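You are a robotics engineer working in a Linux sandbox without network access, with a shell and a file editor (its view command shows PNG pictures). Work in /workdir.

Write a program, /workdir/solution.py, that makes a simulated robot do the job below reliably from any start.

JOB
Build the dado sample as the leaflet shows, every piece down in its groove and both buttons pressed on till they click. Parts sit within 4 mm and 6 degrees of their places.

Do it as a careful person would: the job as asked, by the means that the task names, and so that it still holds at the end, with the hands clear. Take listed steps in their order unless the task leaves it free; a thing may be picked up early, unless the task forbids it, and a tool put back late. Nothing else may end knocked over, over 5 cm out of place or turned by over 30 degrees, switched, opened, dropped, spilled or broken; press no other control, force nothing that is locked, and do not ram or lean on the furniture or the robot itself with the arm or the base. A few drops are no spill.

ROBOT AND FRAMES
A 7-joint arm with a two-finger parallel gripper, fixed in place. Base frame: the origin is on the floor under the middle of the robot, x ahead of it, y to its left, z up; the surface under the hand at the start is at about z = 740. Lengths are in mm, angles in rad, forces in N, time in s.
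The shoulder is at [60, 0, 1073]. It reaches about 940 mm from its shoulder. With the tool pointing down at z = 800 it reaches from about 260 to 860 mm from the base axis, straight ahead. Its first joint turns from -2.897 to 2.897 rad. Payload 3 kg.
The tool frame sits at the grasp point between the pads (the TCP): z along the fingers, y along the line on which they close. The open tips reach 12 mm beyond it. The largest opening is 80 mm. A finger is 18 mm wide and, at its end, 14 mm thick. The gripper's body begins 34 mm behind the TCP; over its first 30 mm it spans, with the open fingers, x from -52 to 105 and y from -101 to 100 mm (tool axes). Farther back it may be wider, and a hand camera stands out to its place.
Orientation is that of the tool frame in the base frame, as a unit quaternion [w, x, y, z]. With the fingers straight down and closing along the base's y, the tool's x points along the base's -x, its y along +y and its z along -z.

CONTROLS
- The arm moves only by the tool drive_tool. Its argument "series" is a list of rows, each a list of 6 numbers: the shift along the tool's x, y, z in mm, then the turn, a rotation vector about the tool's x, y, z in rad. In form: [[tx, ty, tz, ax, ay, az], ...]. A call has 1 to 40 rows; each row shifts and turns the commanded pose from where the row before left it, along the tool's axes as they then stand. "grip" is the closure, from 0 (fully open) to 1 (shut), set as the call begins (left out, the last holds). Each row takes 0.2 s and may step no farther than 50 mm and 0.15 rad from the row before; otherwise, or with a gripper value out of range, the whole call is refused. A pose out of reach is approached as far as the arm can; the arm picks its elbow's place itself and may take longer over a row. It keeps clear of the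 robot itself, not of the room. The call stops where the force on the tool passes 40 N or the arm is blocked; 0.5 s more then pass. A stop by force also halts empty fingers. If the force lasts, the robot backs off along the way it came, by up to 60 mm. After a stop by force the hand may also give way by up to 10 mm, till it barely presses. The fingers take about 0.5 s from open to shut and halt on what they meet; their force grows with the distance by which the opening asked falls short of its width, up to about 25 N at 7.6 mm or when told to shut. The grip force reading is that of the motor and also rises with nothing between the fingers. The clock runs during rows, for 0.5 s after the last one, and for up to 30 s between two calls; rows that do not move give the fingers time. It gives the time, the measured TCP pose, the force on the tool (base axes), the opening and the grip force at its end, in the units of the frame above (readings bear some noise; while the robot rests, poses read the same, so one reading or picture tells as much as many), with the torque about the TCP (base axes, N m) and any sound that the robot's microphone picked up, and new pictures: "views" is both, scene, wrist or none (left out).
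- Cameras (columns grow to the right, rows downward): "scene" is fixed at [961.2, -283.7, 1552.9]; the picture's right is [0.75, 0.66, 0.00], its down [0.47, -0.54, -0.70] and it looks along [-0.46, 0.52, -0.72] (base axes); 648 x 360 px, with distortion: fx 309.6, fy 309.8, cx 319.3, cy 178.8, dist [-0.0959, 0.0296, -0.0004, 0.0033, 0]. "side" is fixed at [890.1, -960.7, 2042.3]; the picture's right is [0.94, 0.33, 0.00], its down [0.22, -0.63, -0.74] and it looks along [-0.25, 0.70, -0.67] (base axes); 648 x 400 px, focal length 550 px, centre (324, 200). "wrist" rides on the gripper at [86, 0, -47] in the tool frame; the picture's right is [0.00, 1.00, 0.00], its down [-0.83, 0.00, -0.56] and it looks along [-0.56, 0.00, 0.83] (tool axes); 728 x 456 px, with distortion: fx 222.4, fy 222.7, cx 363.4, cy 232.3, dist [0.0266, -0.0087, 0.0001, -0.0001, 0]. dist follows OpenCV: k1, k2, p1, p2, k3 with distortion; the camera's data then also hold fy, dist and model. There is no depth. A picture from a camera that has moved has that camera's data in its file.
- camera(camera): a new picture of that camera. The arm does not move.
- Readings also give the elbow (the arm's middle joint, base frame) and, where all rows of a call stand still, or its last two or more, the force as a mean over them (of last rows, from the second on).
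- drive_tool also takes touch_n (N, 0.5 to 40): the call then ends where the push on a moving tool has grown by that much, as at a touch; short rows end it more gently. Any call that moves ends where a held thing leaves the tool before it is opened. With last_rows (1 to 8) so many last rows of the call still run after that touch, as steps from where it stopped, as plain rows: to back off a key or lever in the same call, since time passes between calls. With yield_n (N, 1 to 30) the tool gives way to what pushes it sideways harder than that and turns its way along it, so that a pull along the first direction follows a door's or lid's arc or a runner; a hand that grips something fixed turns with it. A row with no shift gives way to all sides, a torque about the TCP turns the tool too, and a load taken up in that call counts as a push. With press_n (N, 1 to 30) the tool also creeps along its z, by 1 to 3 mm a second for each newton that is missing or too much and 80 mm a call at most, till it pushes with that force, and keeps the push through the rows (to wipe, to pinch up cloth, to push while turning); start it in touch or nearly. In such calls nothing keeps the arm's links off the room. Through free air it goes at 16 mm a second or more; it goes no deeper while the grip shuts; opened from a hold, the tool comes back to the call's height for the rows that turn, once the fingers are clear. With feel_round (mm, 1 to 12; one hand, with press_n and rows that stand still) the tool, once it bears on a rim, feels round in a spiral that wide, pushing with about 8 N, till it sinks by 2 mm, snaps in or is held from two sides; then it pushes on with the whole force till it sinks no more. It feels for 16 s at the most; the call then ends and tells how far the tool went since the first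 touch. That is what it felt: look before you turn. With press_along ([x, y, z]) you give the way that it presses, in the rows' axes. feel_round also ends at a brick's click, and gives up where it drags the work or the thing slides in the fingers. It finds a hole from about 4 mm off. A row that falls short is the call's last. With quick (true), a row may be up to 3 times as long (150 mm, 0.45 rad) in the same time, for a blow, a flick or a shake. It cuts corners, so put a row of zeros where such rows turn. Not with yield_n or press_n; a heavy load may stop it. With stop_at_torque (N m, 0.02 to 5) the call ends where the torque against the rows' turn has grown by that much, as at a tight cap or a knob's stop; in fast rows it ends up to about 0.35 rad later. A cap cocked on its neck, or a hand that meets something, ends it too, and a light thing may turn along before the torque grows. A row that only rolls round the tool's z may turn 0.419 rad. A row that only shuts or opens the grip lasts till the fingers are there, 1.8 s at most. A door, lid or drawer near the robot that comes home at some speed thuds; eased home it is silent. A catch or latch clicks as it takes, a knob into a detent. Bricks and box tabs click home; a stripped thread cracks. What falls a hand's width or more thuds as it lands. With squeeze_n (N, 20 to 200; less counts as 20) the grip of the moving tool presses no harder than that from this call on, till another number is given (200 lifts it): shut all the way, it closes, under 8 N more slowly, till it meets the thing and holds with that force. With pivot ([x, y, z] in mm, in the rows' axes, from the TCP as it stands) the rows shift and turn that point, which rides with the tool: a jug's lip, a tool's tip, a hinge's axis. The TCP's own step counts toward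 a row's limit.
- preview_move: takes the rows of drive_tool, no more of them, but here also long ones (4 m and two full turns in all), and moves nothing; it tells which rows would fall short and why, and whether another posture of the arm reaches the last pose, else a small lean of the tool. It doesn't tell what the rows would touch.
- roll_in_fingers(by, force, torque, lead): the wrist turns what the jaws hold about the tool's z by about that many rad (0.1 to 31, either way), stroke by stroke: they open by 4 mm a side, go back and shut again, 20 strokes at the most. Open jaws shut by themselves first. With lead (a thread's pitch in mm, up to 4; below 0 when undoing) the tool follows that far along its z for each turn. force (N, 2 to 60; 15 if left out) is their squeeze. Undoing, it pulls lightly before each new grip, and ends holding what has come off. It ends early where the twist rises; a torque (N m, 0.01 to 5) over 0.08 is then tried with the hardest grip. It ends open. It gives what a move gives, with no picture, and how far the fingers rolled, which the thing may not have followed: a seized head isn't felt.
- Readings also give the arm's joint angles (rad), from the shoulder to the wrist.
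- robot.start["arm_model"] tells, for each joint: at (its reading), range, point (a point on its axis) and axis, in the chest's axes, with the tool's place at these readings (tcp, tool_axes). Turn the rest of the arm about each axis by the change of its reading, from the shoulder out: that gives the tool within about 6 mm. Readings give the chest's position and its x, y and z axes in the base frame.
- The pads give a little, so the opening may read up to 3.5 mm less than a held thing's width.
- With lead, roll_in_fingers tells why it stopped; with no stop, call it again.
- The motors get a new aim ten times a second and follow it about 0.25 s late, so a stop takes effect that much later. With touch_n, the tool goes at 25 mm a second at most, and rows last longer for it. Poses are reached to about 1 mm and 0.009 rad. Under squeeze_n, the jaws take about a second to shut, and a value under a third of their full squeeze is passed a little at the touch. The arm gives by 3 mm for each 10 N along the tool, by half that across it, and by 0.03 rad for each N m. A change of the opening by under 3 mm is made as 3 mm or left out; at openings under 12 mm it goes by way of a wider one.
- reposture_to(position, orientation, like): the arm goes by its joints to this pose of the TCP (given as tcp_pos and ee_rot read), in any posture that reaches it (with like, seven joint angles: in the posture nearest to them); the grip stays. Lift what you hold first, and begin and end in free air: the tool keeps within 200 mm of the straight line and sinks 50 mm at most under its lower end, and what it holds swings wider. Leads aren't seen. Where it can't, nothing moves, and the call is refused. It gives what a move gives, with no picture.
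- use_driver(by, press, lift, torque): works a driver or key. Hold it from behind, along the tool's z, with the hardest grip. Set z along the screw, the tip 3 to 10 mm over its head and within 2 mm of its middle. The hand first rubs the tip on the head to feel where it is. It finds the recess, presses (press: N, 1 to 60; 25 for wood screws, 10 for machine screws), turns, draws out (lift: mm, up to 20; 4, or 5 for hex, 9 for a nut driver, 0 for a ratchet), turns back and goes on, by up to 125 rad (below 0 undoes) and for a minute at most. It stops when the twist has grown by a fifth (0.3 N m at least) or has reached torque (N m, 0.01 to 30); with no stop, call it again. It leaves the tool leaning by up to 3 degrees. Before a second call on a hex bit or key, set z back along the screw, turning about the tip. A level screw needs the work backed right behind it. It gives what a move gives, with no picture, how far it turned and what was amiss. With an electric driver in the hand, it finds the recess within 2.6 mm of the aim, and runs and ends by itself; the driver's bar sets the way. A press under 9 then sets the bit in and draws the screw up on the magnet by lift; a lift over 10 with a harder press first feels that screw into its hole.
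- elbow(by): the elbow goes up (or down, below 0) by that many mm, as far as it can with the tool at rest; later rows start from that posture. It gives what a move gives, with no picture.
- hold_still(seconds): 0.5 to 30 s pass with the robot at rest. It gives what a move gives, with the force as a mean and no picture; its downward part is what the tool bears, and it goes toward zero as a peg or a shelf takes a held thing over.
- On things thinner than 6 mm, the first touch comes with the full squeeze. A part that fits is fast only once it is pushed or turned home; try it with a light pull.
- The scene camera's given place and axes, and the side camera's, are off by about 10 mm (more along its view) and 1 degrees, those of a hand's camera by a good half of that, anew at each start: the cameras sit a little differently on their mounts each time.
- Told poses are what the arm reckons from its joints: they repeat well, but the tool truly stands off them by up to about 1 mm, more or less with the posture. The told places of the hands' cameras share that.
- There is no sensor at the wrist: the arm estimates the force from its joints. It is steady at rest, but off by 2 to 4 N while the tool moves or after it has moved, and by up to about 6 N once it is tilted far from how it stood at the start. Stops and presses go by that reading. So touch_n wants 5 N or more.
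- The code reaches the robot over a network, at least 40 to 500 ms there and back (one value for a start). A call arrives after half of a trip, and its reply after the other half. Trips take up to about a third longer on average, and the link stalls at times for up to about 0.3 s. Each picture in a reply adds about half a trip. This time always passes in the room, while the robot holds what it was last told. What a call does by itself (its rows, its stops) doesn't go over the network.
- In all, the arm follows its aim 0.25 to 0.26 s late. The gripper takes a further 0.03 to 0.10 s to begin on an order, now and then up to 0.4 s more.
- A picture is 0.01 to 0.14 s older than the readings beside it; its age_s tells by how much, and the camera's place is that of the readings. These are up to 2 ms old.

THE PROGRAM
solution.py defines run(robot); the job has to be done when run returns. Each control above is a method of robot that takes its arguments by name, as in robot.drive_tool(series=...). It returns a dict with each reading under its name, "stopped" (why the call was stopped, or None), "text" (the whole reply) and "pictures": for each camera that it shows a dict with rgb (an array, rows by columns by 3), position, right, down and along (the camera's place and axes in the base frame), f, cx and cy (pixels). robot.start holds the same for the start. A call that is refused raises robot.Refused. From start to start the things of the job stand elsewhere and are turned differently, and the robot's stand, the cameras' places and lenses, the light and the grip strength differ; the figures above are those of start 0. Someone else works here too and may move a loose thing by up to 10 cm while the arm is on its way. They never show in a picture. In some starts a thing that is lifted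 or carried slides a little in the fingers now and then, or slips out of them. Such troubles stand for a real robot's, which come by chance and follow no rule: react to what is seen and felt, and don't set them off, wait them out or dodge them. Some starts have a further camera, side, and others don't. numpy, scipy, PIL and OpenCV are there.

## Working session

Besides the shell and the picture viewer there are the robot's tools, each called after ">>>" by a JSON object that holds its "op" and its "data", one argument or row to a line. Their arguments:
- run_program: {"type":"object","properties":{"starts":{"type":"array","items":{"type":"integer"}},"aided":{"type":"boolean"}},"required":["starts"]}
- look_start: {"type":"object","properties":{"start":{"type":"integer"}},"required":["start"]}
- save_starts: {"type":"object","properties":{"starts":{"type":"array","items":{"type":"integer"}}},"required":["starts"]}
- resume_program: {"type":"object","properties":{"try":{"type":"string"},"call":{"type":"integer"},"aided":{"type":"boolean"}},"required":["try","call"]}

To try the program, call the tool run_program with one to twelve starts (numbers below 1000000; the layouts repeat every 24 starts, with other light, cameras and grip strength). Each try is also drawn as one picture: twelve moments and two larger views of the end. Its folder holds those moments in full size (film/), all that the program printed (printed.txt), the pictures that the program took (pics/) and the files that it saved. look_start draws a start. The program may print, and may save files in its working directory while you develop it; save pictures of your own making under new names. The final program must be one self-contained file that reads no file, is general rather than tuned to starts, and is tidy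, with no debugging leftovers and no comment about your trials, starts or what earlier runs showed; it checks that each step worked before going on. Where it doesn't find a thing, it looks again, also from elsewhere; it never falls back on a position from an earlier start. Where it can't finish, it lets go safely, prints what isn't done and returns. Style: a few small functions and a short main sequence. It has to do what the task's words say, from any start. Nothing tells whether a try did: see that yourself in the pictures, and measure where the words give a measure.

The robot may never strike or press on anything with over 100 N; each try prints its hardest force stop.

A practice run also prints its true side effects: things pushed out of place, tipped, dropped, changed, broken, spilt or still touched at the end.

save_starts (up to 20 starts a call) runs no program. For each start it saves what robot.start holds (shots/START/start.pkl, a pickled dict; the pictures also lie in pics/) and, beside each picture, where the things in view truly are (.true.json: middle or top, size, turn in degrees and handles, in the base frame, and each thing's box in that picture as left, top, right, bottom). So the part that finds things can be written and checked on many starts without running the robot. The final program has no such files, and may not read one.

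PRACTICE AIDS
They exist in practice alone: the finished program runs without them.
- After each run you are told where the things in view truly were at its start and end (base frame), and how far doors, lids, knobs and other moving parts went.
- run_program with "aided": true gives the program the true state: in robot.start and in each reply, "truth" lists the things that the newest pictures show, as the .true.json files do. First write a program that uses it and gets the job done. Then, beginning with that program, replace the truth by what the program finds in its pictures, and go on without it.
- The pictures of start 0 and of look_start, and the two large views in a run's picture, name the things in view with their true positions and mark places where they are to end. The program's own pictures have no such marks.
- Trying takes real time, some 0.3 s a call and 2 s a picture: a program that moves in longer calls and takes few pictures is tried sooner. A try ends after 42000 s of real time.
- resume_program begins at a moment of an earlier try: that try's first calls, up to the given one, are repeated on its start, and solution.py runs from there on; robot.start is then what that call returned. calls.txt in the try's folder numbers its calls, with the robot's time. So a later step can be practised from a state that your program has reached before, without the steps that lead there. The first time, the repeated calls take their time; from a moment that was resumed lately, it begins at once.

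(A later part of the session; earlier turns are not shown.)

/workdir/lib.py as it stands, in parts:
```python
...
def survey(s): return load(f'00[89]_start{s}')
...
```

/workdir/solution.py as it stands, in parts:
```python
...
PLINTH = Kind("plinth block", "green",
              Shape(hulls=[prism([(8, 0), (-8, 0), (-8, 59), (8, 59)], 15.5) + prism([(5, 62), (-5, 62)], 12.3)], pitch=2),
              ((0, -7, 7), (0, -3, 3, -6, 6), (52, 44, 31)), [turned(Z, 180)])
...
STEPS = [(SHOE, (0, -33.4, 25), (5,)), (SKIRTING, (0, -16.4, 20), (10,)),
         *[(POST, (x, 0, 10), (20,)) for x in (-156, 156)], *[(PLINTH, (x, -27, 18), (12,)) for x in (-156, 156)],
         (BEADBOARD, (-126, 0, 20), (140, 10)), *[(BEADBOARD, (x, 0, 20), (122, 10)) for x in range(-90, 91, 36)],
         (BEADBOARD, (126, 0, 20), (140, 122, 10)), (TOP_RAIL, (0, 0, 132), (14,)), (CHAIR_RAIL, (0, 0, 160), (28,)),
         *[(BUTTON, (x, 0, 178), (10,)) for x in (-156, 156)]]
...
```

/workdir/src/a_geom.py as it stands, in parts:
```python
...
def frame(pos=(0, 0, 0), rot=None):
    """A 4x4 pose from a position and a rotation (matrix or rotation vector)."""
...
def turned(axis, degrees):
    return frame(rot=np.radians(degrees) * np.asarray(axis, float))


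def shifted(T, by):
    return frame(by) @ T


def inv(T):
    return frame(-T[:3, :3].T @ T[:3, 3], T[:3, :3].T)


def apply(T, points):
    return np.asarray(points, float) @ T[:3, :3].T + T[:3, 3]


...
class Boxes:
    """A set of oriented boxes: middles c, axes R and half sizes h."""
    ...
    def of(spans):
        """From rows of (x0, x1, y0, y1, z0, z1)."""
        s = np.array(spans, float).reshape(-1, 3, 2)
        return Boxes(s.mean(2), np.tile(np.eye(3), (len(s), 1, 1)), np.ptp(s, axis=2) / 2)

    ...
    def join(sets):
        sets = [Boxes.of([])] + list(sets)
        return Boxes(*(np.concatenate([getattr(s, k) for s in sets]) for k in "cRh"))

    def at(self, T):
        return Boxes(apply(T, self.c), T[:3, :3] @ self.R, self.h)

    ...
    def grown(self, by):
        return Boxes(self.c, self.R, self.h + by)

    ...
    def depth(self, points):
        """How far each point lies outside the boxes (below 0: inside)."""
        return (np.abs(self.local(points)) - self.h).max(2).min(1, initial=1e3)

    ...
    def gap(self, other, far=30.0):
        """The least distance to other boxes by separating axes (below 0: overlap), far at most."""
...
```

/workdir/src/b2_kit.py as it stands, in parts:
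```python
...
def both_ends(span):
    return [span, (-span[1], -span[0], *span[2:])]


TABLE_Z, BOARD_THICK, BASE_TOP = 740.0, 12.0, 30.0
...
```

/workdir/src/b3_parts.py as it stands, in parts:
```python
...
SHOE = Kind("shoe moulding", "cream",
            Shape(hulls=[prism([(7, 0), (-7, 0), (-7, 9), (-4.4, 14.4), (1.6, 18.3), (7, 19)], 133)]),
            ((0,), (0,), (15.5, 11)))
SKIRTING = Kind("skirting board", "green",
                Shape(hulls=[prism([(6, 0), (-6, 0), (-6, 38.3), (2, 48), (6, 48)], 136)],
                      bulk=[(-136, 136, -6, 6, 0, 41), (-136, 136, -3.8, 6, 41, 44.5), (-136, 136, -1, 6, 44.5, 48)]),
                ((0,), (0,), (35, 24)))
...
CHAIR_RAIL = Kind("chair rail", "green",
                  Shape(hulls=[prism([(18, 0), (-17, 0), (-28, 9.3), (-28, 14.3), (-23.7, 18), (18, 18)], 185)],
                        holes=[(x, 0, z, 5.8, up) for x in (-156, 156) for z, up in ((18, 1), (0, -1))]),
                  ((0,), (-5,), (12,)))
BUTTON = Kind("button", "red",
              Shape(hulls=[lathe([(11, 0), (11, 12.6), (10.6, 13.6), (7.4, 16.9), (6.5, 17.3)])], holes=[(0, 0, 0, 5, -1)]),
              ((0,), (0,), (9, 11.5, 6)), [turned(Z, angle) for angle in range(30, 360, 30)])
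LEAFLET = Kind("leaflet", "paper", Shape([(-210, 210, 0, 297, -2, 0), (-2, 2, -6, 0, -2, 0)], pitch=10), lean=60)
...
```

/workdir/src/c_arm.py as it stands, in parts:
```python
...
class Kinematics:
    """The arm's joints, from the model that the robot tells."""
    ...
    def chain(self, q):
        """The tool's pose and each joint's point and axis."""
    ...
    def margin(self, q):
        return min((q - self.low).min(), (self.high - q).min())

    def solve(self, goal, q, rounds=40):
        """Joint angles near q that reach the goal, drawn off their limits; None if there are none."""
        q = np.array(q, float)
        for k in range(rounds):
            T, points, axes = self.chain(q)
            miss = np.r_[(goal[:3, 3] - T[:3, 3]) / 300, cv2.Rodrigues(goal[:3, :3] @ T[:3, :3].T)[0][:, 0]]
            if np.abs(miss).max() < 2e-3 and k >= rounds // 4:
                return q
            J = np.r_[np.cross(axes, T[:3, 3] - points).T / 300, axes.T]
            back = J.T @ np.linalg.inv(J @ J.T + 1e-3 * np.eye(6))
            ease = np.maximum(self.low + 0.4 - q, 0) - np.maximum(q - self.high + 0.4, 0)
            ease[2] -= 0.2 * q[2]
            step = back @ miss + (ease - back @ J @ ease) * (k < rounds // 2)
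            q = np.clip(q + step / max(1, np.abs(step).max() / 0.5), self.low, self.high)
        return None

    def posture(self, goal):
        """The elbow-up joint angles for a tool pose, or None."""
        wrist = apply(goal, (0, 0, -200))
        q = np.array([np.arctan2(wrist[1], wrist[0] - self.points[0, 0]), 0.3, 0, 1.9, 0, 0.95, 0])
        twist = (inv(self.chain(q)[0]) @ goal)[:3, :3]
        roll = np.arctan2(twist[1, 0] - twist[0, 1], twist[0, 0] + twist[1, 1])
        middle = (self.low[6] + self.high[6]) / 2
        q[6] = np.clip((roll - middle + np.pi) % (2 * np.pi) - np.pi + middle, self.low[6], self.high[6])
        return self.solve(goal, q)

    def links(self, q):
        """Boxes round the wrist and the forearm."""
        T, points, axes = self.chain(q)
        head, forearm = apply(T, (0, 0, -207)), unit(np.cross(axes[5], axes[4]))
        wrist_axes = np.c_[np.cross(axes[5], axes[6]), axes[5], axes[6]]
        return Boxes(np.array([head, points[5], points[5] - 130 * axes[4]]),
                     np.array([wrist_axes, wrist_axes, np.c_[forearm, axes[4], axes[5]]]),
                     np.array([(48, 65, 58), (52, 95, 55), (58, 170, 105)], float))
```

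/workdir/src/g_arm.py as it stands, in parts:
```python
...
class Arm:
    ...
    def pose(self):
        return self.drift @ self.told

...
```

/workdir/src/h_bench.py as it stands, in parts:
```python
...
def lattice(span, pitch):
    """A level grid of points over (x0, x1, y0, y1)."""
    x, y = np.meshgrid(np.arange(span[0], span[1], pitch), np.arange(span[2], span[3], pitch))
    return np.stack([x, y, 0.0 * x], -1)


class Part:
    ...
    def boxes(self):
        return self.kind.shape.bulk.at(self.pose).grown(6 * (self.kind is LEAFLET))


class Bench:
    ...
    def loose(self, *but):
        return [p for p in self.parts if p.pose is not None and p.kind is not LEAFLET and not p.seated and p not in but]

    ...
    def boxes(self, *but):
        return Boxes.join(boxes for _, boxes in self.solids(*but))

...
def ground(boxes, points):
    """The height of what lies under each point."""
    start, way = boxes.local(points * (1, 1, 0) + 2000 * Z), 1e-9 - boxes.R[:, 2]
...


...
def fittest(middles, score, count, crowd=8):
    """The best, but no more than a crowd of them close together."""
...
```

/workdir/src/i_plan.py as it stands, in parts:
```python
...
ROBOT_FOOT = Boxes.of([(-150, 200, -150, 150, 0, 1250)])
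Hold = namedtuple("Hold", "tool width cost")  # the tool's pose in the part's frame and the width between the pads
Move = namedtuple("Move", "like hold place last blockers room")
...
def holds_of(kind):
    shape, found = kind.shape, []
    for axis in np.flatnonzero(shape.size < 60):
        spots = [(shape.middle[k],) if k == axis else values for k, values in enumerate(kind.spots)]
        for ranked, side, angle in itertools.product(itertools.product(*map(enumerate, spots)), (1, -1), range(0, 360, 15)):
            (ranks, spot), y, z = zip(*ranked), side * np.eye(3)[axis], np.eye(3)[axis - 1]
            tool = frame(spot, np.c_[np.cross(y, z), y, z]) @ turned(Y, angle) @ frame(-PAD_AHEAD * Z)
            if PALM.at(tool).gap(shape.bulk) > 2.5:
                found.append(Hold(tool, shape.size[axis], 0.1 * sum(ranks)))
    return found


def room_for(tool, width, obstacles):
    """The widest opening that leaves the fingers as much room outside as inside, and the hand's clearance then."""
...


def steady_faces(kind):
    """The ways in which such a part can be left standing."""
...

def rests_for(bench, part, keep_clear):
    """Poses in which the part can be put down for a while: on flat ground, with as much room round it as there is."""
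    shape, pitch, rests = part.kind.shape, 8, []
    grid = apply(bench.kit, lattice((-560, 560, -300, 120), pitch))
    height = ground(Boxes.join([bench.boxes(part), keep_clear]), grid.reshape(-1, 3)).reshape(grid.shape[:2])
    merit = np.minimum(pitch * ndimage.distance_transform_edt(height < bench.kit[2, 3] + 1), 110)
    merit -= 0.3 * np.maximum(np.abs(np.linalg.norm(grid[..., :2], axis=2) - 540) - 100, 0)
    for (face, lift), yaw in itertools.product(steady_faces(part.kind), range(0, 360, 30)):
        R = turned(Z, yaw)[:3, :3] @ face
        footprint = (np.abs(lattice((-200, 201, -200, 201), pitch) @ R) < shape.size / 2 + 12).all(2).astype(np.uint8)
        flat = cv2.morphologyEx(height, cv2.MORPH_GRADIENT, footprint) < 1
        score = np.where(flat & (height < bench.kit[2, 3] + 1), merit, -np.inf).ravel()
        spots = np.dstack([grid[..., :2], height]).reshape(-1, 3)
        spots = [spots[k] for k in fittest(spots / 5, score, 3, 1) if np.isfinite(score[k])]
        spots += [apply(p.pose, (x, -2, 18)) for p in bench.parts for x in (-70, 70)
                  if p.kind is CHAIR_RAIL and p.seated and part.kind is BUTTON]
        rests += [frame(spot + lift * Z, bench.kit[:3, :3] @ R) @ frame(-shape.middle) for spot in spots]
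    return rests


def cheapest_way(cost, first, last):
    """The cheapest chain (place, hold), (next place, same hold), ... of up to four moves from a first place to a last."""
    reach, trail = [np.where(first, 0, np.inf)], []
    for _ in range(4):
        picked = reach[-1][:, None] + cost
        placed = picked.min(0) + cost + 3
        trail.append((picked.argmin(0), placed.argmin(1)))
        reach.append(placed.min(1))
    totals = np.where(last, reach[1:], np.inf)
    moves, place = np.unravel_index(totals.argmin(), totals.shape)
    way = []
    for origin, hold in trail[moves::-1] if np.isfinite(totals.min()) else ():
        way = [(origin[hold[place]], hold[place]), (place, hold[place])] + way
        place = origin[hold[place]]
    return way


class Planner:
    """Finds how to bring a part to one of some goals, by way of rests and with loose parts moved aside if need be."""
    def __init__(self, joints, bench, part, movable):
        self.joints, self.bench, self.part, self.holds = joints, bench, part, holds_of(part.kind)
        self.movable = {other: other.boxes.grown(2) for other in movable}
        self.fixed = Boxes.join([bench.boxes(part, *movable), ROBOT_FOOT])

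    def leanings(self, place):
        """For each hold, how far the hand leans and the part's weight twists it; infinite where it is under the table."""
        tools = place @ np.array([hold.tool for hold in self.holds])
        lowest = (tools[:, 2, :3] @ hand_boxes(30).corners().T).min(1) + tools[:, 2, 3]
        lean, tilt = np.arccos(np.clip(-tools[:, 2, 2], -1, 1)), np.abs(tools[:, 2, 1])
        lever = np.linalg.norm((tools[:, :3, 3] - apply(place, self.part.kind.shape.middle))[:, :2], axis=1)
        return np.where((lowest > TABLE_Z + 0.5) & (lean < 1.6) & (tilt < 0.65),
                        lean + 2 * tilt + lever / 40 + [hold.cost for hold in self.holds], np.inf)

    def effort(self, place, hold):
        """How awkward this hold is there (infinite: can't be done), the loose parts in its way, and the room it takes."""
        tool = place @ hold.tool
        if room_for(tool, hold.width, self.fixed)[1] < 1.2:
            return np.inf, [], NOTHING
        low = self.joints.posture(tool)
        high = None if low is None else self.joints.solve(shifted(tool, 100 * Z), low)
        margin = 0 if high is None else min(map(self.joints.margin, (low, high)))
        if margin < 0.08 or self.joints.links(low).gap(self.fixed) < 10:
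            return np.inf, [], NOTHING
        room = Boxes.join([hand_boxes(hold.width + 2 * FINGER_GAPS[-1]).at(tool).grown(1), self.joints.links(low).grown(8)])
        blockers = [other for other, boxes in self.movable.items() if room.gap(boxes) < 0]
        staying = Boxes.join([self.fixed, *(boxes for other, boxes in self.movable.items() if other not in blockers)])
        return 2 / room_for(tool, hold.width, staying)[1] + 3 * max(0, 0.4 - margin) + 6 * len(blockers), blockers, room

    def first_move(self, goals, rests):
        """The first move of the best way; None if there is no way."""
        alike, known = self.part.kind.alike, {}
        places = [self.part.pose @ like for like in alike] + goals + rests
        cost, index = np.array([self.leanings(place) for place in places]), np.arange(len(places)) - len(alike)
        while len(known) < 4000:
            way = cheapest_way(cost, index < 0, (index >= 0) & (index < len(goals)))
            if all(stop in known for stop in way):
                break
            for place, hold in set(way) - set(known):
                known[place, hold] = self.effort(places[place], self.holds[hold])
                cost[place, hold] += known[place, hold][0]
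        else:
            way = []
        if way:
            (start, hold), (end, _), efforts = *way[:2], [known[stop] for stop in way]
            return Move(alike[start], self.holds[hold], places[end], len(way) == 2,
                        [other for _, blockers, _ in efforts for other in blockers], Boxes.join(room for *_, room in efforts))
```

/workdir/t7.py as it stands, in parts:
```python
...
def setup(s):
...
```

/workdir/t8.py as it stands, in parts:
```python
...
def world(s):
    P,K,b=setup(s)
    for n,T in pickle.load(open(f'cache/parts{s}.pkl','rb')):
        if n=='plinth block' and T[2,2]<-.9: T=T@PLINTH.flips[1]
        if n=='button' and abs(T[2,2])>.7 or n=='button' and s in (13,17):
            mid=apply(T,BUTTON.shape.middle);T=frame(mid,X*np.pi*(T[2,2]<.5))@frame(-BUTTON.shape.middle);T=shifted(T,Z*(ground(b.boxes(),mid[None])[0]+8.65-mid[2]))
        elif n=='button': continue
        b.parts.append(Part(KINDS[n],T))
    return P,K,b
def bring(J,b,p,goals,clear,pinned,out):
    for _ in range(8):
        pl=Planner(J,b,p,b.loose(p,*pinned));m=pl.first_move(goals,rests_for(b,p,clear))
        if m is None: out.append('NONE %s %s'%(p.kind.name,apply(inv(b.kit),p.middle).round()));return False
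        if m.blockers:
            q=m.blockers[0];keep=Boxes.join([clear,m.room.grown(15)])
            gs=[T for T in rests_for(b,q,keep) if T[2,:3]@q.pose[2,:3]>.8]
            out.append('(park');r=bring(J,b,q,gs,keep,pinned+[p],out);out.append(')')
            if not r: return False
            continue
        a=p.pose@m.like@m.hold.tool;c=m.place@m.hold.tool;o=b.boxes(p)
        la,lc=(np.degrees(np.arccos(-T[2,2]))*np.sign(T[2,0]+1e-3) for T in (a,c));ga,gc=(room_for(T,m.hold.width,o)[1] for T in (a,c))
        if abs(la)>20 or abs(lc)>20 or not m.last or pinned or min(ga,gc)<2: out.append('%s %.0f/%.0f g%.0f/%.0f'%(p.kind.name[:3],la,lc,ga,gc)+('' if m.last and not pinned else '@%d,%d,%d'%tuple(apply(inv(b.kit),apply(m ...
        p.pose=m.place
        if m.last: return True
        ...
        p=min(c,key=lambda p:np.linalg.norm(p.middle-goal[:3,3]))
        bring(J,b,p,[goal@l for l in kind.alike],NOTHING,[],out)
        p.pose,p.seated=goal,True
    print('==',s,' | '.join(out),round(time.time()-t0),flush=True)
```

```bash
cd /workdir; export OMP_NUM_THREADS=1; python - <<'E'
p='/workdir/src/i_plan.py';s=open(p).read()
s=s.replace("{other: other.boxes.grown(2) for other in movable}","{other: other.boxes.grown(2.5 * (other.kind.shape.size[2] > 55)) for other in movable}")
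s=s.replace(".at(tool).grown(1), self",".at(tool).grown(1.2), self")
s=s.replace("grid = apply(bench.kit, lattice((-560, 560, -300, 120), pitch))","grid = apply(bench.kit, lattice((-540, 540, -270, 130), pitch))")
s=s.replace('''    merit = np.minimum(pitch * ndimage.distance_transform_edt(height < bench.kit[2, 3] + 1), 110)
''','''    merit = np.minimum(pitch * ndimage.distance_transform_edt(height < bench.kit[2, 3] + 1), 110)
''')
s=s.replace("flat = cv2.morphologyEx(height, cv2.MORPH_GRADIENT, footprint) < 1","flat = cv2.morphologyEx(height, cv2.MORPH_GRADIENT, footprint, borderValue=0) < 1")
open(p,'w').write(s)
p='/workdir/t8.py';s=open(p).read()
s=s.replace("    P,K,b=setup(s)\n","    P,K,b=setup(s);b.parts=[]\n")
open(p,'w').write(s)
E
(python t8.py 0 2 4 6 8 10 12 14 16 18 20 22 > v/a.txt 2>&1 &) ; timeout 570 python t8.py 1 3 5 7 9 11 13 15 17 19 21 23 > v/b.txt 2>&1; cat v/a.txt v/b.txt
```

```text
== 0 sho 0/0 g1/1 | NONE plinth block [-338. -186.   31.] | (park | bea 0/-0 g12/12@515,-237,50 | ) | pli 0/-0 g12/12@-468,-173,19 | pli -45/-45 g9/2 64
== 2 sho 0/0 g1/1 | NONE plinth block [-361. -197.   31.] | (park | bea 0/0 g12/12@-467,-214,49 | ) | pli -45/-45 g7/2 | NONE button [-142. -298.   -3.] 48
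== 4 sho 0/0 g1/2 | pos 0/90 g10/12@-468,-213,78 | (park | bea 0/0 g12/12@355,-229,60 | ) | (park | bea 0/-0 g12/12@19,-117,60 | ) | pli -45/-45 g12/4 | (park | bea 0/-0 g12/12@-172,-125,60 | ) | (park | bea 0/-0 g12/12@-76,-101,60 | ) | pli 15/15 g10/12@-460,-221,20 | pli -45/-45 g10/2 | NONE button [ 421. -191.    9.] 109
== 6 (park | top 0/0 g3/4@228,98,2 | ) | sho 0/0 g1/2 | ski 0/0 g6/2 | pos 45/-45 g11/12 | NONE plinth block [-488.  -73.   -3.] | (park | bea 0/0 g12/12@404,-229,60 | ) | pli 0/-0 g12/12@-515,-77,20 | pli -45/-45 g10/2 | NONE top rail [228.  98.   3.] | NONE chair rail [ -85. -279.    7.] 66
== 8 sho 0/0 g1/1 | pos 45/45 g12/12 | (park | bea -0/-0 g12/12@19,-117,60 | ) | (park | bea -0/-0 g12/12@-340,-133,60 | ) | pli 1/-0 g12/12@-476,-181,19 | pli -45/-45 g9/4 | (park | bea 15/15 g11/12@-180,-141,60 | ) | pli -15/-15 g12/12@-516,-189,19 | pli -45/-45 g9/2 | (park | bea -0/-0 g12/12@-284,-245,60 | ) | bea -30/-30 g5/12@-492,-189,49 | NONE button [ 188. -110.    9.] 119
== 10 sho 0/0 g1/1 | ski 0/0 g6/2 | (park | bea 0/-0 g12/12@171,-125,60 | ) | pli 0/0 g5/7@484,-230,-2 | pli 45/-45 g3/5 | NONE plinth block [247. 107.  -3.] | NONE chair rail [ -62. -275.    7.] | NONE button [-191. -106.    9.] 44
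== 12 (park | ski 0/0 g7/9@-411,-118,23 | ) | sho 0/0 g3/1 | ski 0/0 g9/2 | pos 45/-45 g12/12 | pos -30/-30 g12/12 | NONE plinth block [-352.  -31.   31.] | (park | bea 0/0 g12/12@404,-230,60 | ) | pli 45/45 g5/12@-475,-158,21 | pli -45/-45 g11/2 55
== 14 (park | ski 0/0 g6/12@-412,-118,23 | ) | sho 0/0 g4/2 | pos 45/-45 g10/12 | NONE plinth block [-286.   51.   31.] | (park | bea 0/0 g12/12@-516,25,49 | ) | pli -15/-15 g9/12@403,-238,30 | pli -45/-45 g12/2 | but 0/0 g1/6 57
== 1 sho 0/0 g2/2 | NONE plinth block [-211. -186.   31.] | (park | bea 0/0 g12/12@-468,-213,49 | ) | pli -30/-30 g10/12@403,-237,30 | pli -45/-45 g12/2 | NONE chair rail [-168. -297.   -2.] | NONE button [-364.   51.    9.] | NONE button [297.  82.  -3.] 62
== 3 sho 0/0 g1/1 | NONE plinth block [-257.   55.   31.] | (park | bea -0/-0 g12/12@-491,-173,50 | ) | pli -15/-15 g5/12@404,-237,30 | pli -45/-45 g12/2 54
== 5 (park | (park | (park | bea 0/0 g12/12@395,-237,60 | ) | ski 15/15 g6/4@-204,-117,23 | ) | top 15/15 g3/7@-516,-29,4 | ) | sho 0/0 g7/1 | ski 15/15 g4/12@91,-149,23 | (park | bea 0/0 g12/12@51,-149,60 | ) | (park | bea 0/0 g12/12@147,-157,60 | ) | pli -1/0 g12/12@-404,-245,30 | pli -45/-45 g9/4 | (park | bea 0/0 g12/12@-396,-237,60 | ) | (park | bea 0/0 g12/12@-364,-165,60 | ) | pli -44/-45 g12/2 100
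== 7 (park | ski 0/0 g7/12@483,-125,13 | ) | (park | top 15/15 g3/5@99,106,2 | ) | sho 0/-0 g7/1 | (park | bea 0/0 g12/12@491,-237,50 | ) | pli -45/-45 g12/4 | NONE plinth block [ 295. -285.   21.] | NONE top rail [100. 106.   3.] 55
== 9 sho 0/0 g1/1 | NONE plinth block [-482.  -83.    4.] | NONE plinth block [152. 110.   4.] 28
== 11 sho 0/0 g1/1 | pos 45/-45 g12/12 | pos 45/45 g12/12 | NONE plinth block [108.  96.  21.] | (park | bea 0/0 g12/12@-171,-126,60 | ) | pli -45/-45 g12/2 | NONE button [-283. -296.   -2.] | NONE button [308.  92.  -2.] 49
== 13 sho 0/0 g1/2 | ski 0/0 g6/2 | NONE plinth block [-221. -232.   31.] | (park | bea 0/-0 g12/12@-396,-229,60 | ) | pli 30/30 g12/12@403,-237,30 | pli -45/-45 g12/2 | NONE chair rail [  11. -277.    5.] | NONE button [ 468. -138.   -2.] 66
== 15 sho 0/0 g2/1 | (park | bea 0/0 g11/12@-404,-213,60 | ) | (park | bea -0/-0 g12/12@-516,-237,50 | ) | (park | bea -0/-0 g12/12@-484,-117,49 | ) | pli 0/-0 g5/12@403,-237,30 | pli -45/-45 g12/4 | (park | bea -0/-0 g12/12@-188,-181,60 | ) | (park | bea -0/-0 g12/12@-356,-165,60 | ) | (park | bea -0/-0 g12/12@-340,-229,60 | ) | pli 45/45 g10/12@403,-245,30 | pli -45/-45 g12/4 129
```

```bash
cd /workdir; export OMP_NUM_THREADS=1; pkill -f t8.py; python - <<'E'
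p='/workdir/src/i_plan.py';s=open(p).read()
s=s.replace("for axis in np.flatnonzero(shape.size < 60):","for axis in np.flatnonzero(shape.size < 60)[:1 if kind.round else 3]:")
a=s.index('def rests_for');b=s.index('def cheapest_way')
s=s[:a]+'''def rests_for(bench, part, keep_clear):
    """Poses in which the part can be put down for a while, on flat ground and out of the way, each with a cost."""
    shape, pitch, rests = part.kind.shape, 8, []
    grid = apply(bench.kit, lattice((-540, 540, -270, 130), pitch))
    spots, level = grid.reshape(-1, 3), bench.kit[2, 3] + 1
    spots[:, 2] = ground(Boxes.join([bench.boxes(part), keep_clear]), spots)
    cost = np.maximum(130 - pitch * ndimage.distance_transform_edt(grid[..., 2] < level + 50), 0).ravel() / 60
    cost += np.maximum(np.abs(np.linalg.norm(spots[:, :2], axis=1) - 540) - 100, 0) / 100
    cost += 1.5 * (WORK_ROOM.at(bench.kit).depth(spots) < 0) + np.where(spots[:, 2] < level, 0, np.inf)
    shelf = [(0, apply(p.pose, (x, -2, 18))) for p in bench.parts for x in (-70, 70)
             if p.kind is CHAIR_RAIL and p.seated and part.kind is BUTTON]
    for (face, lift), yaw in itertools.product(steady_faces(part.kind), range(0, 360, 30)):
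        R = turned(Z, yaw)[:3, :3] @ face
        footprint = (np.abs(lattice((-200, 201, -200, 201), pitch) @ R) < shape.size / 2 + 12).all(2).astype(np.uint8)
        flat = cv2.morphologyEx(grid[..., 2], cv2.MORPH_GRADIENT, footprint, borderValue=0).ravel() < 1
        free = np.flatnonzero(flat & np.isfinite(cost))
        for price, spot in [(cost[k], spots[k]) for k in free[fittest(spots[free] / 4, -cost[free], 4, 1)]] + shelf:
            rests.append((frame(spot + lift * Z, bench.kit[:3, :3] @ R) @ frame(-shape.middle), price))
    return rests


'''+s[b:]
s=s.replace("Hold = namedtuple","WORK_ROOM = Boxes.of(both_ends((25, 290, -200, -55, -20, 200)))\nHold = namedtuple")
s=s.replace("np.where((lowest > TABLE_Z + 0.5) & (lean < 1.6) & (tilt < 0.65),","np.where(((lowest > TABLE_Z) | (tilt > 0.1)) & (lean < 1.6) & (tilt < 0.65),")
s=s.replace('''        return 2 / room_for(tool, hold.width, staying)[1] + 3 * max(0, 0.4 - margin) + 6 * len(blockers), blockers, room
''','''        tight = max(0, 3 / room_for(tool, hold.width, staying)[1] - 0.5) + 3 * max(0, 0.3 - margin)
        return tight + 4 * len(blockers), blockers, room
''')
a=s.index('    def first_move')
s=s[:a]+'''    def first_move(self, goals, rests):
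        """The first move of the best way, given (pose, cost) of the goals and of the rests; None if there is no way."""
        alike, known = self.part.kind.alike, {}
        places, prices = zip(*[(self.part.pose @ like, 0) for like in alike], *goals, *rests)
        cost = np.array([self.leanings(place) + price for place, price in zip(places, prices)])
        index = np.arange(len(places)) - len(alike)
        while len(known) < 6000:
            way = cheapest_way(cost, index < 0, (index >= 0) & (index < len(goals)))
            for place, hold in sorted(set(way) - set(known)):
                known[place, hold] = self.effort(places[place], self.holds[hold])
                cost[place, hold] += known[place, hold][0]
                if known[place, hold][0]:
                    break
            else:
                efforts = [known[stop] for stop in way]
                blockers, room = sum((e[1] for e in efforts), []), Boxes.join(e[2] for e in efforts)
                return way and Move(alike[way[0][0]], self.holds[way[0][1]], places[way[1][0]], len(way) == 2, blockers, room)
'''
s=s.replace("The first move of the best way, given (pose, cost) of the goals and of the rests; None if there is no way.","The first move of the best way, if there is one, given (pose, cost) of the goals and of the rests.")
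open(p,'w').write(s)
p='/workdir/src/b3_parts.py';s=open(p).read()
s=s.replace("((0,), (-5,), (12,)))","((0,), (-5,), (12, 15, 18, 20)))").replace("(9, 11.5, 6))","(11.5, 14, 6.5))")
open(p,'w').write(s)
p='/workdir/t8.py';s=open(p).read()
s=s.replace("if m is None:","if not m:").replace("gs=[T for T in rests_for(b,q,keep) if T[2,:3]@q.pose[2,:3]>.8]","gs=[r for r in rests_for(b,q,keep) if r[0][2,:3]@q.pose[2,:3]>.8]").replace("[goal@l for l in kind.alike]","[(goal@l,0) for l in kind.alike]")
s=s.replace("out.append('(park');r=bring(J,b,q,gs,keep,pinned+[p],out);out.append(')')","r=bring(J,b,q,gs,keep,pinned+[p],out)").replace("out.append('%s %.0f/%.0f g%.0f/%.0f'%(p.kind.name[:3]","out.append('P'*len(pinned)+'%s %.0f/%.0f g%.0f/%.0f'%(p.kind.name[:3]").replace("or min(ga,gc)<2:","or min(ga,gc)<2 and p.kind not in (SHOE,SKIRTING):").replace("'@%d,%d,%d'%tuple(apply(inv(b.kit),apply(m.place,p.kind.shape.middle)))","'@%d,%d'%tuple(apply(inv(b.kit),apply(m.place,p.kind.shape.middle))[:2])").replace("' | '.join","'|'.join")
open(p,'w').write(s)
E
(python t8.py 0 2 4 6 8 10 12 14 16 18 20 22 > v/a.txt 2>&1 &) ; timeout 570 python t8.py 1 3 5 7 9 11 13 15 17 19 21 23 > v/b.txt 2>&1; cat v/a.txt v/b.txt | sed 's/-0\b/0/g'
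```

```text
== 0 NONE plinth block [-338. -186.   31.]|Pbea 0/0 g12/12@-372,-37|pli 0/0 g12/12@-484,-221|pli -45/-45 g9/4 55
== 2 NONE plinth block [-361. -197.   31.]|Pbea 0/0 g12/12@-507,-246|pli -45/-45 g7/4 38
== 4 pos 0/90 g10/12@-508,-237|Pbea 0/0 g12/12@19,-149|Pbea 0/0 g12/12@395,-245|pli -45/-45 g12/4|Pbea 0/0 g12/12@-220,-245|pli -15/-15 g7/12@-516,-245|pli -45/-45 g10/4 74
== 6 Ptop 0/0 g3/8@188,106|pos 45/-45 g11/12|NONE plinth block [-488.  -73.   -3.]|Pbea 0/0 g12/12@-459,-229|pli 0/0 g12/12@36,-237|pli -45/-45 g9/4|NONE top rail [188. 106.   3.]|NONE chair rail [ -85. -279.    7.] 46
== 8 pos 45/45 g12/12|Pbea 0/0 g12/12@19,-149|Pbea 0/0 g12/12@19,-93|pli 1/0 g12/12@-388,-229|pli -45/-45 g9/4|Pbea 15/15 g11/12@-188,-245|pli 0/0 g8/12@-516,-245|pli -45/-45 g9/4|Pbea 0/0 g12/12@-348,-125|bea -30/-30 g5/12@-508,-245 92
== 10 Pbea 15/15 g11/12@155,-237|pli 0/0 g5/7@476,-246|pli 45/-45 g3/5|NONE plinth block [247. 107.  -3.]|bea 15/15 g12/12@467,-237|NONE chair rail [ -62. -275.    7.] 25
== 12 Pski 0/0 g7/9@-411,-118|pos 45/-45 g5/12|pos -30/-30 g12/12|NONE plinth block [-352.  -31.   31.]|Pbea 0/0 g12/12@396,-246|pli 45/45 g5/12@-515,-254|pli -45/-45 g11/4 47
== 14 Pski 0/0 g6/12@-412,-110|pos 45/-45 g10/12|NONE plinth block [-286.   51.   31.]|Pbea 0/0 g12/12@-468,-118|pli -15/-15 g9/12@75,-222|pli -45/-45 g9/4|but 0/0 g1/6 51
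== 16 Pbea 0/0 g12/12@451,-237|Pbea 0/0 g12/12@379,-245|pos -15/-15 g6/12@-492,-173|pos -15/75 g8/12|NONE plinth block [-347. -224.   31.]|pli 0/0 g12/12@-516,-253|pli -45/-45 g10/4 44
== 18 Pbea 0/0 g12/12@403,-229|Pbea 0/0 g12/12@195,-205|pli 0/0 g12/12@-468,-253|pli -45/-45 g10/4|Pbea 0/0 g12/10@331,-245|Pbea 0/0 g12/10@339,-181|pli 0/0 g5/12@-468,-253|pli -45/-45 g10/4 86
== 1 NONE plinth block [-211. -186.   31.]|Pbea 0/0 g12/12@-508,-245|Pbea 0/0 g12/12@-412,-117|pli -45/-45 g9/4|NONE chair rail [-168. -297.   -2.]|NONE button [-364.   51.    9.]|NONE button [297.  82.  -3.] 57
== 3 NONE plinth block [-257.   55.   31.]|Pbea 0/0 g12/12@396,-245|pli -15/-15 g5/12@-459,-149|pli -45/-45 g10/4 48
== 5 PPbut 0/0 g3/5@403,-245|Ptop 0/0 g3/9@-492,-117|Pbea 0/0 g12/12@395,-213|Pbea 0/0 g12/12@219,-245|pli 1/0 g12/12@-396,-197|pli -45/-45 g8/4|Pbea 0/0 g12/12@-380,-221|pli -44/-45 g12/4 68
== 7 Pski 0/0 g7/12@411,-117|PPpos 0/0 g12/12@467,-237|Ptop 0/0 g6/8@139,106|Pbea 0/0 g12/12@459,-237|pli -45/-45 g12/4|NONE plinth block [ 295. -285.   21.]|NONE top rail [140. 106.   3.] 41
== 9 NONE plinth block [-482.  -83.    4.]|NONE plinth block [152. 110.   4.] 12
== 11 pos 30/-60 g7/11|pos 45/45 g12/12|NONE plinth block [108.  96.  21.]|Pbea 0/0 g12/12@-411,-6|pli -45/-45 g12/4|NONE button [-283. -296.   -2.]|NONE button [308.  92.  -2.] 39
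== 13 NONE plinth block [-221. -232.   31.]|Pbea 0/0 g12/12@-396,-37|pli 30/30 g12/12@-484,-221|pli -45/-45 g9/4|NONE chair rail [  11. -277.    5.]|NONE button [ 468. -138.   -2.] 56
== 15 Pbea 0/0 g11/12@395,-245|Pbea 0/0 g12/12@195,-205|Pbea 0/0 g12/12@235,-245|pli 0/0 g5/12@-404,-221|pli -45/-45 g12/4|Pbea 0/0 g12/12@-196,-205|Pbea 0/0 g12/12@-20,-77|Pbea 0/0 g12/12@-212,-53|Pbea 0/0 g12/12@-132,-125|Pbea 0/0 g12/12@-76,-133|pli 45/45 g10/12@-396,-221|pli -45/-45 g9/4 144
== 17 pos -15/-15 g12/6@-460,-173|pos -30/60 g5/12|Pbea 0/0 g12/12@219,-245|Pbea 0/0 g12/12@19,-149|pli -45/-45 g9/4|Pbea 0/0 g12/12@-484,-245|pli -44/-45 g12/4|NONE button [127.  95.  -2.] 54
== 19 Pbea 0/0 g12/12@140,-221|Pbea 0/0 g12/12@396,-245|pli -45/-45 g9/2|NONE plinth block [186.  88.  19.]|NONE button [136. 106.  -3.] 49
```

```bash
cd /workdir; export OMP_NUM_THREADS=1; pkill -f t8.py; cat > t15.py <<'E'
from t8 import *
for s in (0,4,10):
  P,K,b=world(s); J=Kinematics(survey(s)[0]);print(J.low,J.high)
  for i,(kind,g,_) in enumerate(STEPS[:6]):
    goal=K@frame(g);c=[p for p in b.loose() if p.kind is kind];p=min(c,key=lambda p:np.linalg.norm(p.middle-goal[:3,3]))
    if kind is PLINTH:
        pl=Planner(J,b,p,b.loose(p));c=pl.leanings(goal);n=0
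        for h,cc in zip(pl.holds,c):
            tool=goal@h.tool
            if np.isfinite(cc) and (g:=room_for(tool,h.width,pl.fixed)[1])>1.2 and n<3:
                q=J.posture(tool);n+=1
                print(s,i,h.tool[:3,3],h.tool[:3,2],h.tool[:3,0],'%.1f'%g,q,q is not None and (J.margin(q).round(2),np.round(J.links(q).gap(pl.fixed)),J.solve(shifted(tool,100*Z),q)))
    p.pose,p.seated=goal,True
E
python t15.py
```

```text
[-2.86 -1.73 -2.86  0.1  -2.86 -0.58 -3.65] [2.86 1.73 2.86 3.04 2.86 3.12 2.08]
0 4 [ 0.  -2.6 57.5] [ 0.    0.87 -0.5 ] [0.   0.5  0.87] 1.5 None False
0 4 [ 0.   -2.12 58.12] [ 0.    0.71 -0.71] [ 0.   -0.71 -0.71] 2.0 None False
0 4 [ 0.  -5.6 53.5] [ 0.    0.87 -0.5 ] [0.   0.5  0.87] 2.1 None False
0 5 [ 0.  -2.6 57.5] [ 0.    0.87 -0.5 ] [0.   0.5  0.87] 1.5 None False
0 5 [ 0.   -2.12 58.12] [ 0.    0.71 -0.71] [ 0.   -0.71 -0.71] 2.0 [-0.44  0.91  0.85  2.16  0.25 -0.35 -1.08] (np.float64(0.23), np.float64(30.0), array([-0.53,  0.63,  0.91,  2.25,  0.12, -0.19, -0.8 ]))
0 5 [ 0.  -5.6 53.5] [ 0.    0.87 -0.5 ] [0.   0.5  0.87] 2.1 None False
[-2.86 -1.73 -2.86  0.1  -2.86 -0.58 -3.65] [2.86 1.73 2.86 3.04 2.86 3.12 2.08]
4 4 [ 0.  -2.6 57.5] [ 0.    0.87 -0.5 ] [0.   0.5  0.87] 1.5 None False
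4 4 [ 0.   -2.12 58.12] [ 0.    0.71 -0.71] [ 0.   -0.71 -0.71] 2.0 [ 0.78  0.77  0.01  2.02  0.   -0.43 -0.01] (np.float64(0.14), np.float64(30.0), array([ 0.78,  0.52,  0.01,  2.11, -0.  , -0.27, -0.  ]))
4 4 [ 0.  -5.6 53.5] [ 0.    0.87 -0.5 ] [0.   0.5  0.87] 2.1 None False
4 5 [ 0.  -2.6 57.5] [ 0.    0.87 -0.5 ] [0.   0.5  0.87] 1.5 [-0.26  1.18  0.58  1.61 -0.85 -0.39 -3.23] (np.float64(0.19), np.float64(11.0), array([-0.33,  0.98,  0.65,  1.7 , -1.01, -0.3 , -2.99]))
4 5 [ 0.   -2.12 58.12] [ 0.    0.71 -0.71] [ 0.   -0.71 -0.71] 2.0 [-0.14  0.99  0.65  1.69  0.45 -0.09 -1.19] (np.float64(0.48), np.float64(30.0), array([-0.05,  0.72,  0.53,  1.75,  0.69,  0.06, -1.22]))
4 5 [ 0.  -5.6 53.5] [ 0.    0.87 -0.5 ] [0.   0.5  0.87] 2.1 [-0.26  1.19  0.57  1.62 -0.85 -0.4  -3.23] (np.float64(0.18), np.float64(11.0), array([-0.33,  0.97,  0.63,  1.71, -1.  , -0.31, -2.99]))
[-2.86 -1.73 -2.86  0.1  -2.86 -0.58 -3.65] [2.86 1.73 2.86 3.04 2.86 3.12 2.08]
10 4 [ 0.  -2.6 57.5] [ 0.    0.87 -0.5 ] [0.   0.5  0.87] 1.5 None False
10 4 [ 0.   -2.12 58.12] [ 0.    0.71 -0.71] [ 0.   -0.71 -0.71] 2.0 [ 1.83  0.81 -0.7   2.25 -0.07 -0.46  0.75] (np.float64(0.12), np.float64(30.0), array([ 1.89,  0.52, -0.73,  2.33,  0.21, -0.29,  0.36]))
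10 4 [ 0.  -5.6 53.5] [ 0.    0.87 -0.5 ] [0.   0.5  0.87] 2.1 None False
10 5 [ 0.  -2.6 57.5] [ 0.    0.87 -0.5 ] [0.   0.5  0.87] 1.5 None False
10 5 [ 0.   -2.12 58.12] [ 0.    0.71 -0.71] [ 0.   -0.71 -0.71] 2.0 [ 0.12  0.7   0.45  2.33 -0.02 -0.57 -0.4 ] (np.float64(0.0), np.float64(30.0), array([ 0.14,  0.39,  0.38,  2.41, -0.28, -0.39, -0.05]))
10 5 [ 0.  -5.6 53.5] [ 0.    0.87 -0.5 ] [0.   0.5  0.87] 2.1 None False
```

```bash
cd /workdir; export OMP_NUM_THREADS=1; cat > t15.py <<'E'
from t8 import *
rng=np.random.default_rng(0)
for s in (0,10,14,8):
  P,K,b=world(s); J=Kinematics(survey(s)[0]);print(s,apply(inv(K),(0,0,752)).round())
  for x in (-156,156):
   for deg in (40,):
    a=np.radians(deg);z=np.array([0,np.sin(a),-np.cos(a)]);xx=np.array([0,-np.cos(a),-np.sin(a)])
    tool=K@frame((x,-30,76),np.c_[xx,np.cross(z,xx),z]);out=[]
    for _ in range(60):
        q=J.solve(tool,rng.uniform(J.low,J.high),80)
        if q is not None and J.links(q).gap(b.boxes(*b.loose()))>10: out.append((J.margin(q),q))
    out.sort(key=lambda o:-o[0]);seen=[]
    for m,q in out:
        if all(np.abs(q-r).max()>1 for r in seen) and len(seen)<4: seen.append(q);print('  ',x,deg,'%.2f'%m,q,'elbow',apply(inv(K),J.chain(q)[1][3]).round())
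E
python t15.py
```

```text
0 [-150. -669.    1.]
   -156 40 0.54 [-0.41  1.19  1.19  2.21 -2.29  0.76  1.45] elbow [ 147. -443.  412.]
   -156 40 0.43 [ 2.2   1.29 -1.21  2.19  2.27  0.69 -1.19] elbow [-404. -503.  380.]
   -156 40 0.28 [-0.88 -1.45  1.88  2.22  2.3   0.8  -1.08] elbow [-416. -519.  336.]
   -156 40 0.24 [ 2.62 -1.48 -1.85  2.25 -2.36  0.96  1.25] elbow [ 177. -466.  329.]
   156 40 0.96 [ 0.77  0.64 -0.39  1.96  1.9   0.41 -2.03] elbow [ -74. -376.  529.]
   156 40 0.53 [-0.44  0.9   0.64  1.87 -1.8  -0.05  0.9 ] elbow [ 146. -481.  468.]
   156 40 0.41 [-0.23  0.82  0.76  1.78  2.03 -0.16 -2.7 ] elbow [  93. -435.  494.]
   156 40 0.33 [-0.28  0.77  0.58  2.15 -0.22 -0.25 -0.51] elbow [ 106. -456.  501.]
10 [   1. -670.    1.]
   -156 40 0.69 [ 2.06  0.92 -0.81  1.95  2.1   0.11 -1.2 ] elbow [-214. -487.  467.]
   -156 40 0.35 [ 1.56  0.7  -0.53  1.82 -2.51 -0.06 -3.3 ] elbow [-108. -414.  519.]
   -156 40 0.27 [-1.55 -0.71  2.59  1.8  -2.6  -0.08 -3.18] elbow [-115. -416.  515.]
   -156 40 0.24 [-0.69 -1.49  1.9   2.07  2.11  0.64 -0.69] elbow [-280. -580.  320.]
   156 40 0.65 [ 1.27  0.63 -0.61  2.08  2.21  0.35 -2.04] elbow [ -29. -392.  536.]
   156 40 0.59 [-0.63  1.14  1.1   2.11 -2.2   0.47  1.17] elbow [ 331. -509.  420.]
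   156 40 0.29 [-1.21 -1.44  1.84  2.22  2.35  1.03 -1.38] elbow [-212. -424.  340.]
   156 40 0.26 [ 2.36 -1.46 -1.89  2.16 -2.23  0.72  0.93] elbow [ 360. -550.  331.]
14 [-250. -669.    0.]
   -156 40 0.60 [-0.47  0.99  1.04  2.14 -2.26  0.45  1.44] elbow [  42. -469.  459.]
   -156 40 0.57 [ 1.49  0.67 -0.71  2.1   2.3   0.33 -1.96] elbow [-327. -405.  530.]
   -156 40 0.29 [-1.07 -1.44  1.86  2.24  2.35  0.94 -1.28] elbow [-489. -461.  340.]
   -156 40 0.28 [ 2.44 -1.45 -1.88  2.21 -2.29  0.8   1.07] elbow [ 100. -521.  335.]
   156 40 1.01 [ 0.49  0.72 -0.27  1.8   1.64  0.46 -1.93] elbow [-109. -378.  508.]
   156 40 0.66 [-0.65  1.06  0.81  1.84 -1.14  0.08  0.03] elbow [  85. -527.  425.]
   156 40 0.51 [-0.43  0.87  0.7   1.96  0.19 -0.06 -1.05] elbow [  38. -479.  476.]
   156 40 0.25 [-1.88 -1.47  1.81  1.88  2.28  1.26 -1.6 ] elbow [-283. -309.  332.]
8 [-301. -770.    1.]
   -156 40 0.83 [ 1.15  0.81 -0.48  1.75  1.91  0.26 -1.68] elbow [-324. -452.  486.]
   -156 40 0.63 [ 0.05  0.88  0.5   1.7  -1.86  0.05  1.32] elbow [ -95. -485.  467.]
   -156 40 0.39 [ 0.43  0.85  0.35  1.47  2.47 -0.19 -2.74] elbow [-185. -447.  472.]
   -156 40 0.30 [ 0.32  0.8   0.44  1.94  0.55 -0.28 -0.85] elbow [-165. -463.  490.]
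   156 40 0.75 [ 0.22  0.98  0.04  1.34  1.01  0.36 -1.43] elbow [ -98. -464.  430.]
   156 40 0.63 [-0.23  1.1   0.59  1.43 -0.08  0.19 -0.78] elbow [ -18. -523.  405.]
   156 40 0.08 [ 2.53 -1.65 -1.81  1.31 -1.5   0.62 -0.12] elbow [  36. -594.  277.]
   156 40 0.06 [-2.14 -1.67  1.7   1.37  2.33  1.2  -1.35] elbow [-246. -404.  282.]
```

```bash
cd /workdir; export OMP_NUM_THREADS=1
python - <<'E'
p='/workdir/src/c_arm.py';s=open(p).read()
s=s.replace('''            ease[2] -= 0.2 * q[2]
''','''            ease[2] -= 0.2 * q[2] * (abs(q[4]) < 1.2)
''')
s=s.replace("ease = np.maximum(self.low + 0.4 - q, 0) - np.maximum(q - self.high + 0.4, 0)","ease = np.maximum(self.low + 0.5 - q, 0) - np.maximum(q - self.high + 0.5, 0)")
a=s.index('    def posture');b=s.index('    def links')
s=s[:a]+'''    def posture(self, goal):
        """Joint angles for a tool pose: with the elbow up if that leaves enough play, else with the wrist turned over."""
        wrist, found = apply(goal, (0, 0, -207)) - self.points[1], []
        for swing, wrist_turn in ((0, 0), (-0.7, 2), (0.7, -2)) if np.linalg.norm(wrist) < 830 else ():
            q = np.array([np.arctan2(wrist[1], wrist[0]) - swing, 0.3 + 0.7 * abs(swing), swing, 1.9, wrist_turn, 0.8, 0])
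            twist = (inv(self.chain(q)[0]) @ goal)[:3, :3]
            roll = np.arctan2(twist[1, 0] - twist[0, 1], twist[0, 0] + twist[1, 1])
            middle = (self.low[6] + self.high[6]) / 2
            q[6] = np.clip((roll - middle + np.pi) % (2 * np.pi) - np.pi + middle, self.low[6], self.high[6])
            found += [q for q in [self.solve(goal, q)] if q is not None]
            if not swing and found and self.margin(found[0]) > 0.25:
                break
        return max(found, key=self.margin, default=None)

'''+s[b:]
open(p,'w').write(s)
E
python - <<'E'
from t8 import *
P,K,b=world(0); J=Kinematics(survey(0)[0]);print(J.points.round(),J.tool.round())
rng=np.random.default_rng(0);print(max(np.linalg.norm(apply(J.chain(q)[0],(0,0,-207))-J.points[1]) for q in rng.uniform(J.low,J.high,(5000,7))))
E
(python t8.py 0 2 4 6 8 10 12 14 16 18 20 22 > v/a.txt 2>&1 &) ; timeout 560 python t8.py 1 3 5 7 9 11 13 15 17 19 21 23 > v/b.txt 2>&1; cat v/a.txt v/b.txt | sed 's/-0\b/0/g'
```

```text
[[  60.   -0. 1073.]
 [  60.   -0. 1073.]
 [  15.  -82. 1375.]
 [  53.  -12. 1399.]
 [ 225.  304. 1243.]
 [ 225.  304. 1243.]
 [ 267.  382. 1136.]] [[  -1.    0.    0.  267.]
 [   0.    1.    0.  382.]
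 [  -0.    0.   -1. 1036.]
 [   0.    0.    0.    1.]]
807.1815746186644
== 0 Pbea 0/0 g12/12@395,-245|pli -15/-15 g12/12@-516,-245|pli -45/-45 g9/4|Pbea 0/0 g12/12@-388,-45|pli 0/0 g12/12@-516,-245|pli -45/-45 g9/4 72
== 2 Pbea 0/0 g12/12@-411,-46|pli -45/-45 g5/5|Pbea 0/0 g12/12@-507,-246|pli -45/-45 g7/4 55
== 4 pos 0/90 g10/12@-508,-237|Pbea 0/0 g12/12@19,-149|Pbea 0/0 g12/12@395,-245|pli -45/-45 g12/4|Pbea 0/0 g12/12@-212,-229|pli -15/-15 g7/12@-516,-245|pli -45/-45 g10/4 79
== 6 Ptop 0/0 g3/8@188,106|pos 45/-45 g11/12|Pbea 0/0 g12/12@396,-245|pli -15/75 g4/12@-459,-237|pli -45/-45 g9/4|Pbea 0/0 g12/12@-467,-141|pli -45/-45 g12/4|NONE top rail [188. 106.   3.]|cha -20/-15 g6/12 57
== 8 pos 45/45 g12/12|Pbea 0/0 g12/12@-468,-77|Pbea 0/0 g12/6@-452,-149|pli -44/-45 g12/4|Pbea 15/15 g11/12@-508,-253|pli 0/0 g8/12@-172,-237|pli -45/-45 g12/4|bea 45/45 g12/12@-172,-221 80
== 10 Pbea 0/0 g12/12@459,-237|Pbea 0/0 g12/12@379,-157|Pbea 0/0 g12/12@347,-245|pli -15/75 g3/4|NONE plinth block [247. 107.  -3.] 28
== 12 Pski 0/0 g7/9@-411,-118|pos 45/-45 g12/12|pos -30/-30 g12/12|Pbea 0/0 g12/12@20,-142|pli 0/0 g12/12@-515,-246|pli -45/-45 g11/4|Pbea 0/0 g12/12@-195,-206|pli 30/30 g2/12@-515,-246|pli -45/-45 g11/4 69
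== 14 Pski 0/0 g6/12@-412,-110|pos 45/-45 g10/12|Pbea 0/0 g12/12@187,-206|pli 0/0 g12/12@-468,-110|pli -45/-45 g9/4|Pbea 15/15 g12/12@-140,-214|pli -15/-15 g9/12@-516,-102|pli -45/-45 g9/2|but 0/0 g1/6 70
== 1 Pbea 0/0 g12/12@395,-245|Pbea 0/0 g12/12@331,-229|pli 0/0 g8/12@-516,-229|pli -45/-45 g9/4|Pbea 0/0 g12/12@-212,-53|pli 45/45 g6/12@-516,-245|pli -45/-45 g9/4|NONE chair rail [-168. -297.   -2.]|NONE button [-364.   51.    9.]|NONE button [297.  82.  -3.] 92
== 3 Pbea 0/0 g12/12@396,-245|pli -15/-15 g5/12@-459,-141|pli -45/-45 g10/4|Pbea 0/0 g12/12@340,-205|pli -15/-15 g5/12@-459,-165|pli -45/-45 g10/4 68
== 5 PPbut 0/0 g3/5@403,-245|Ptop 0/0 g3/9@-492,-117|Pbea 0/0 g12/12@19,-197|Pbea 0/0 g12/12@219,-245|pli -44/-45 g10/4|Pbea 0/0 g12/12@-388,-213|Pbea 0/0 g12/12@-524,-237|pli -44/-45 g12/4 78
== 7 Pski 0/0 g7/12@411,-117|PPpos 0/0 g12/12@467,-237|Ptop 0/0 g6/8@139,106|Pbea 0/0 g12/12@459,-237|pli -45/-45 g12/4|Pbea 0/0 g12/12@-396,-245|pli -45/-45 g12/4|NONE top rail [140. 106.   3.] 55
== 9 Pbea 0/0 g12/12@395,-245|pli -15/75 g4/12@-516,-245|pli -45/-45 g9/4|NONE plinth block [152. 110.   4.] 23
== 11 pos -15/75 g9/12|pos 45/45 g12/12|Pbea 0/0 g12/12@396,-246|pli 0/0 g12/12@76,-230|pli -45/-45 g12/4|Pbea 0/0 g12/12@-411,-6|pli -45/-45 g12/4|NONE button [-283. -296.   -2.]|NONE button [308.  92.  -2.] 52
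== 13 Pbea 0/0 g12/12@395,-245|pli -30/-30 g8/8@43,-221|pli -45/-45 g9/4|Pbea -15/-15 g11/12@-140,-221|pli 30/30 g12/12@-516,-245|pli -45/-45 g9/4|NONE chair rail [  11. -277.    5.]|NONE button [ 468. -138.   -2.] 66
== 15 Pbea 0/0 g11/12@395,-245|Pbea 0/0 g12/12@195,-205|Pbea 0/0 g12/12@235,-245|pli 0/0 g5/12@-404,-221|pli -45/-45 g12/4|Pbea 0/0 g12/12@-196,-205|Pbea 0/0 g12/12@-20,-77|Pbea 0/0 g12/12@-212,-53|Pbea 0/0 g12/12@-124,-125|Pbea 15/15 g12/12@-276,82|pli 45/45 g10/12@-396,-205|pli -45/-45 g9/4|bea 15/15 g12/12@-468,-245 116
```

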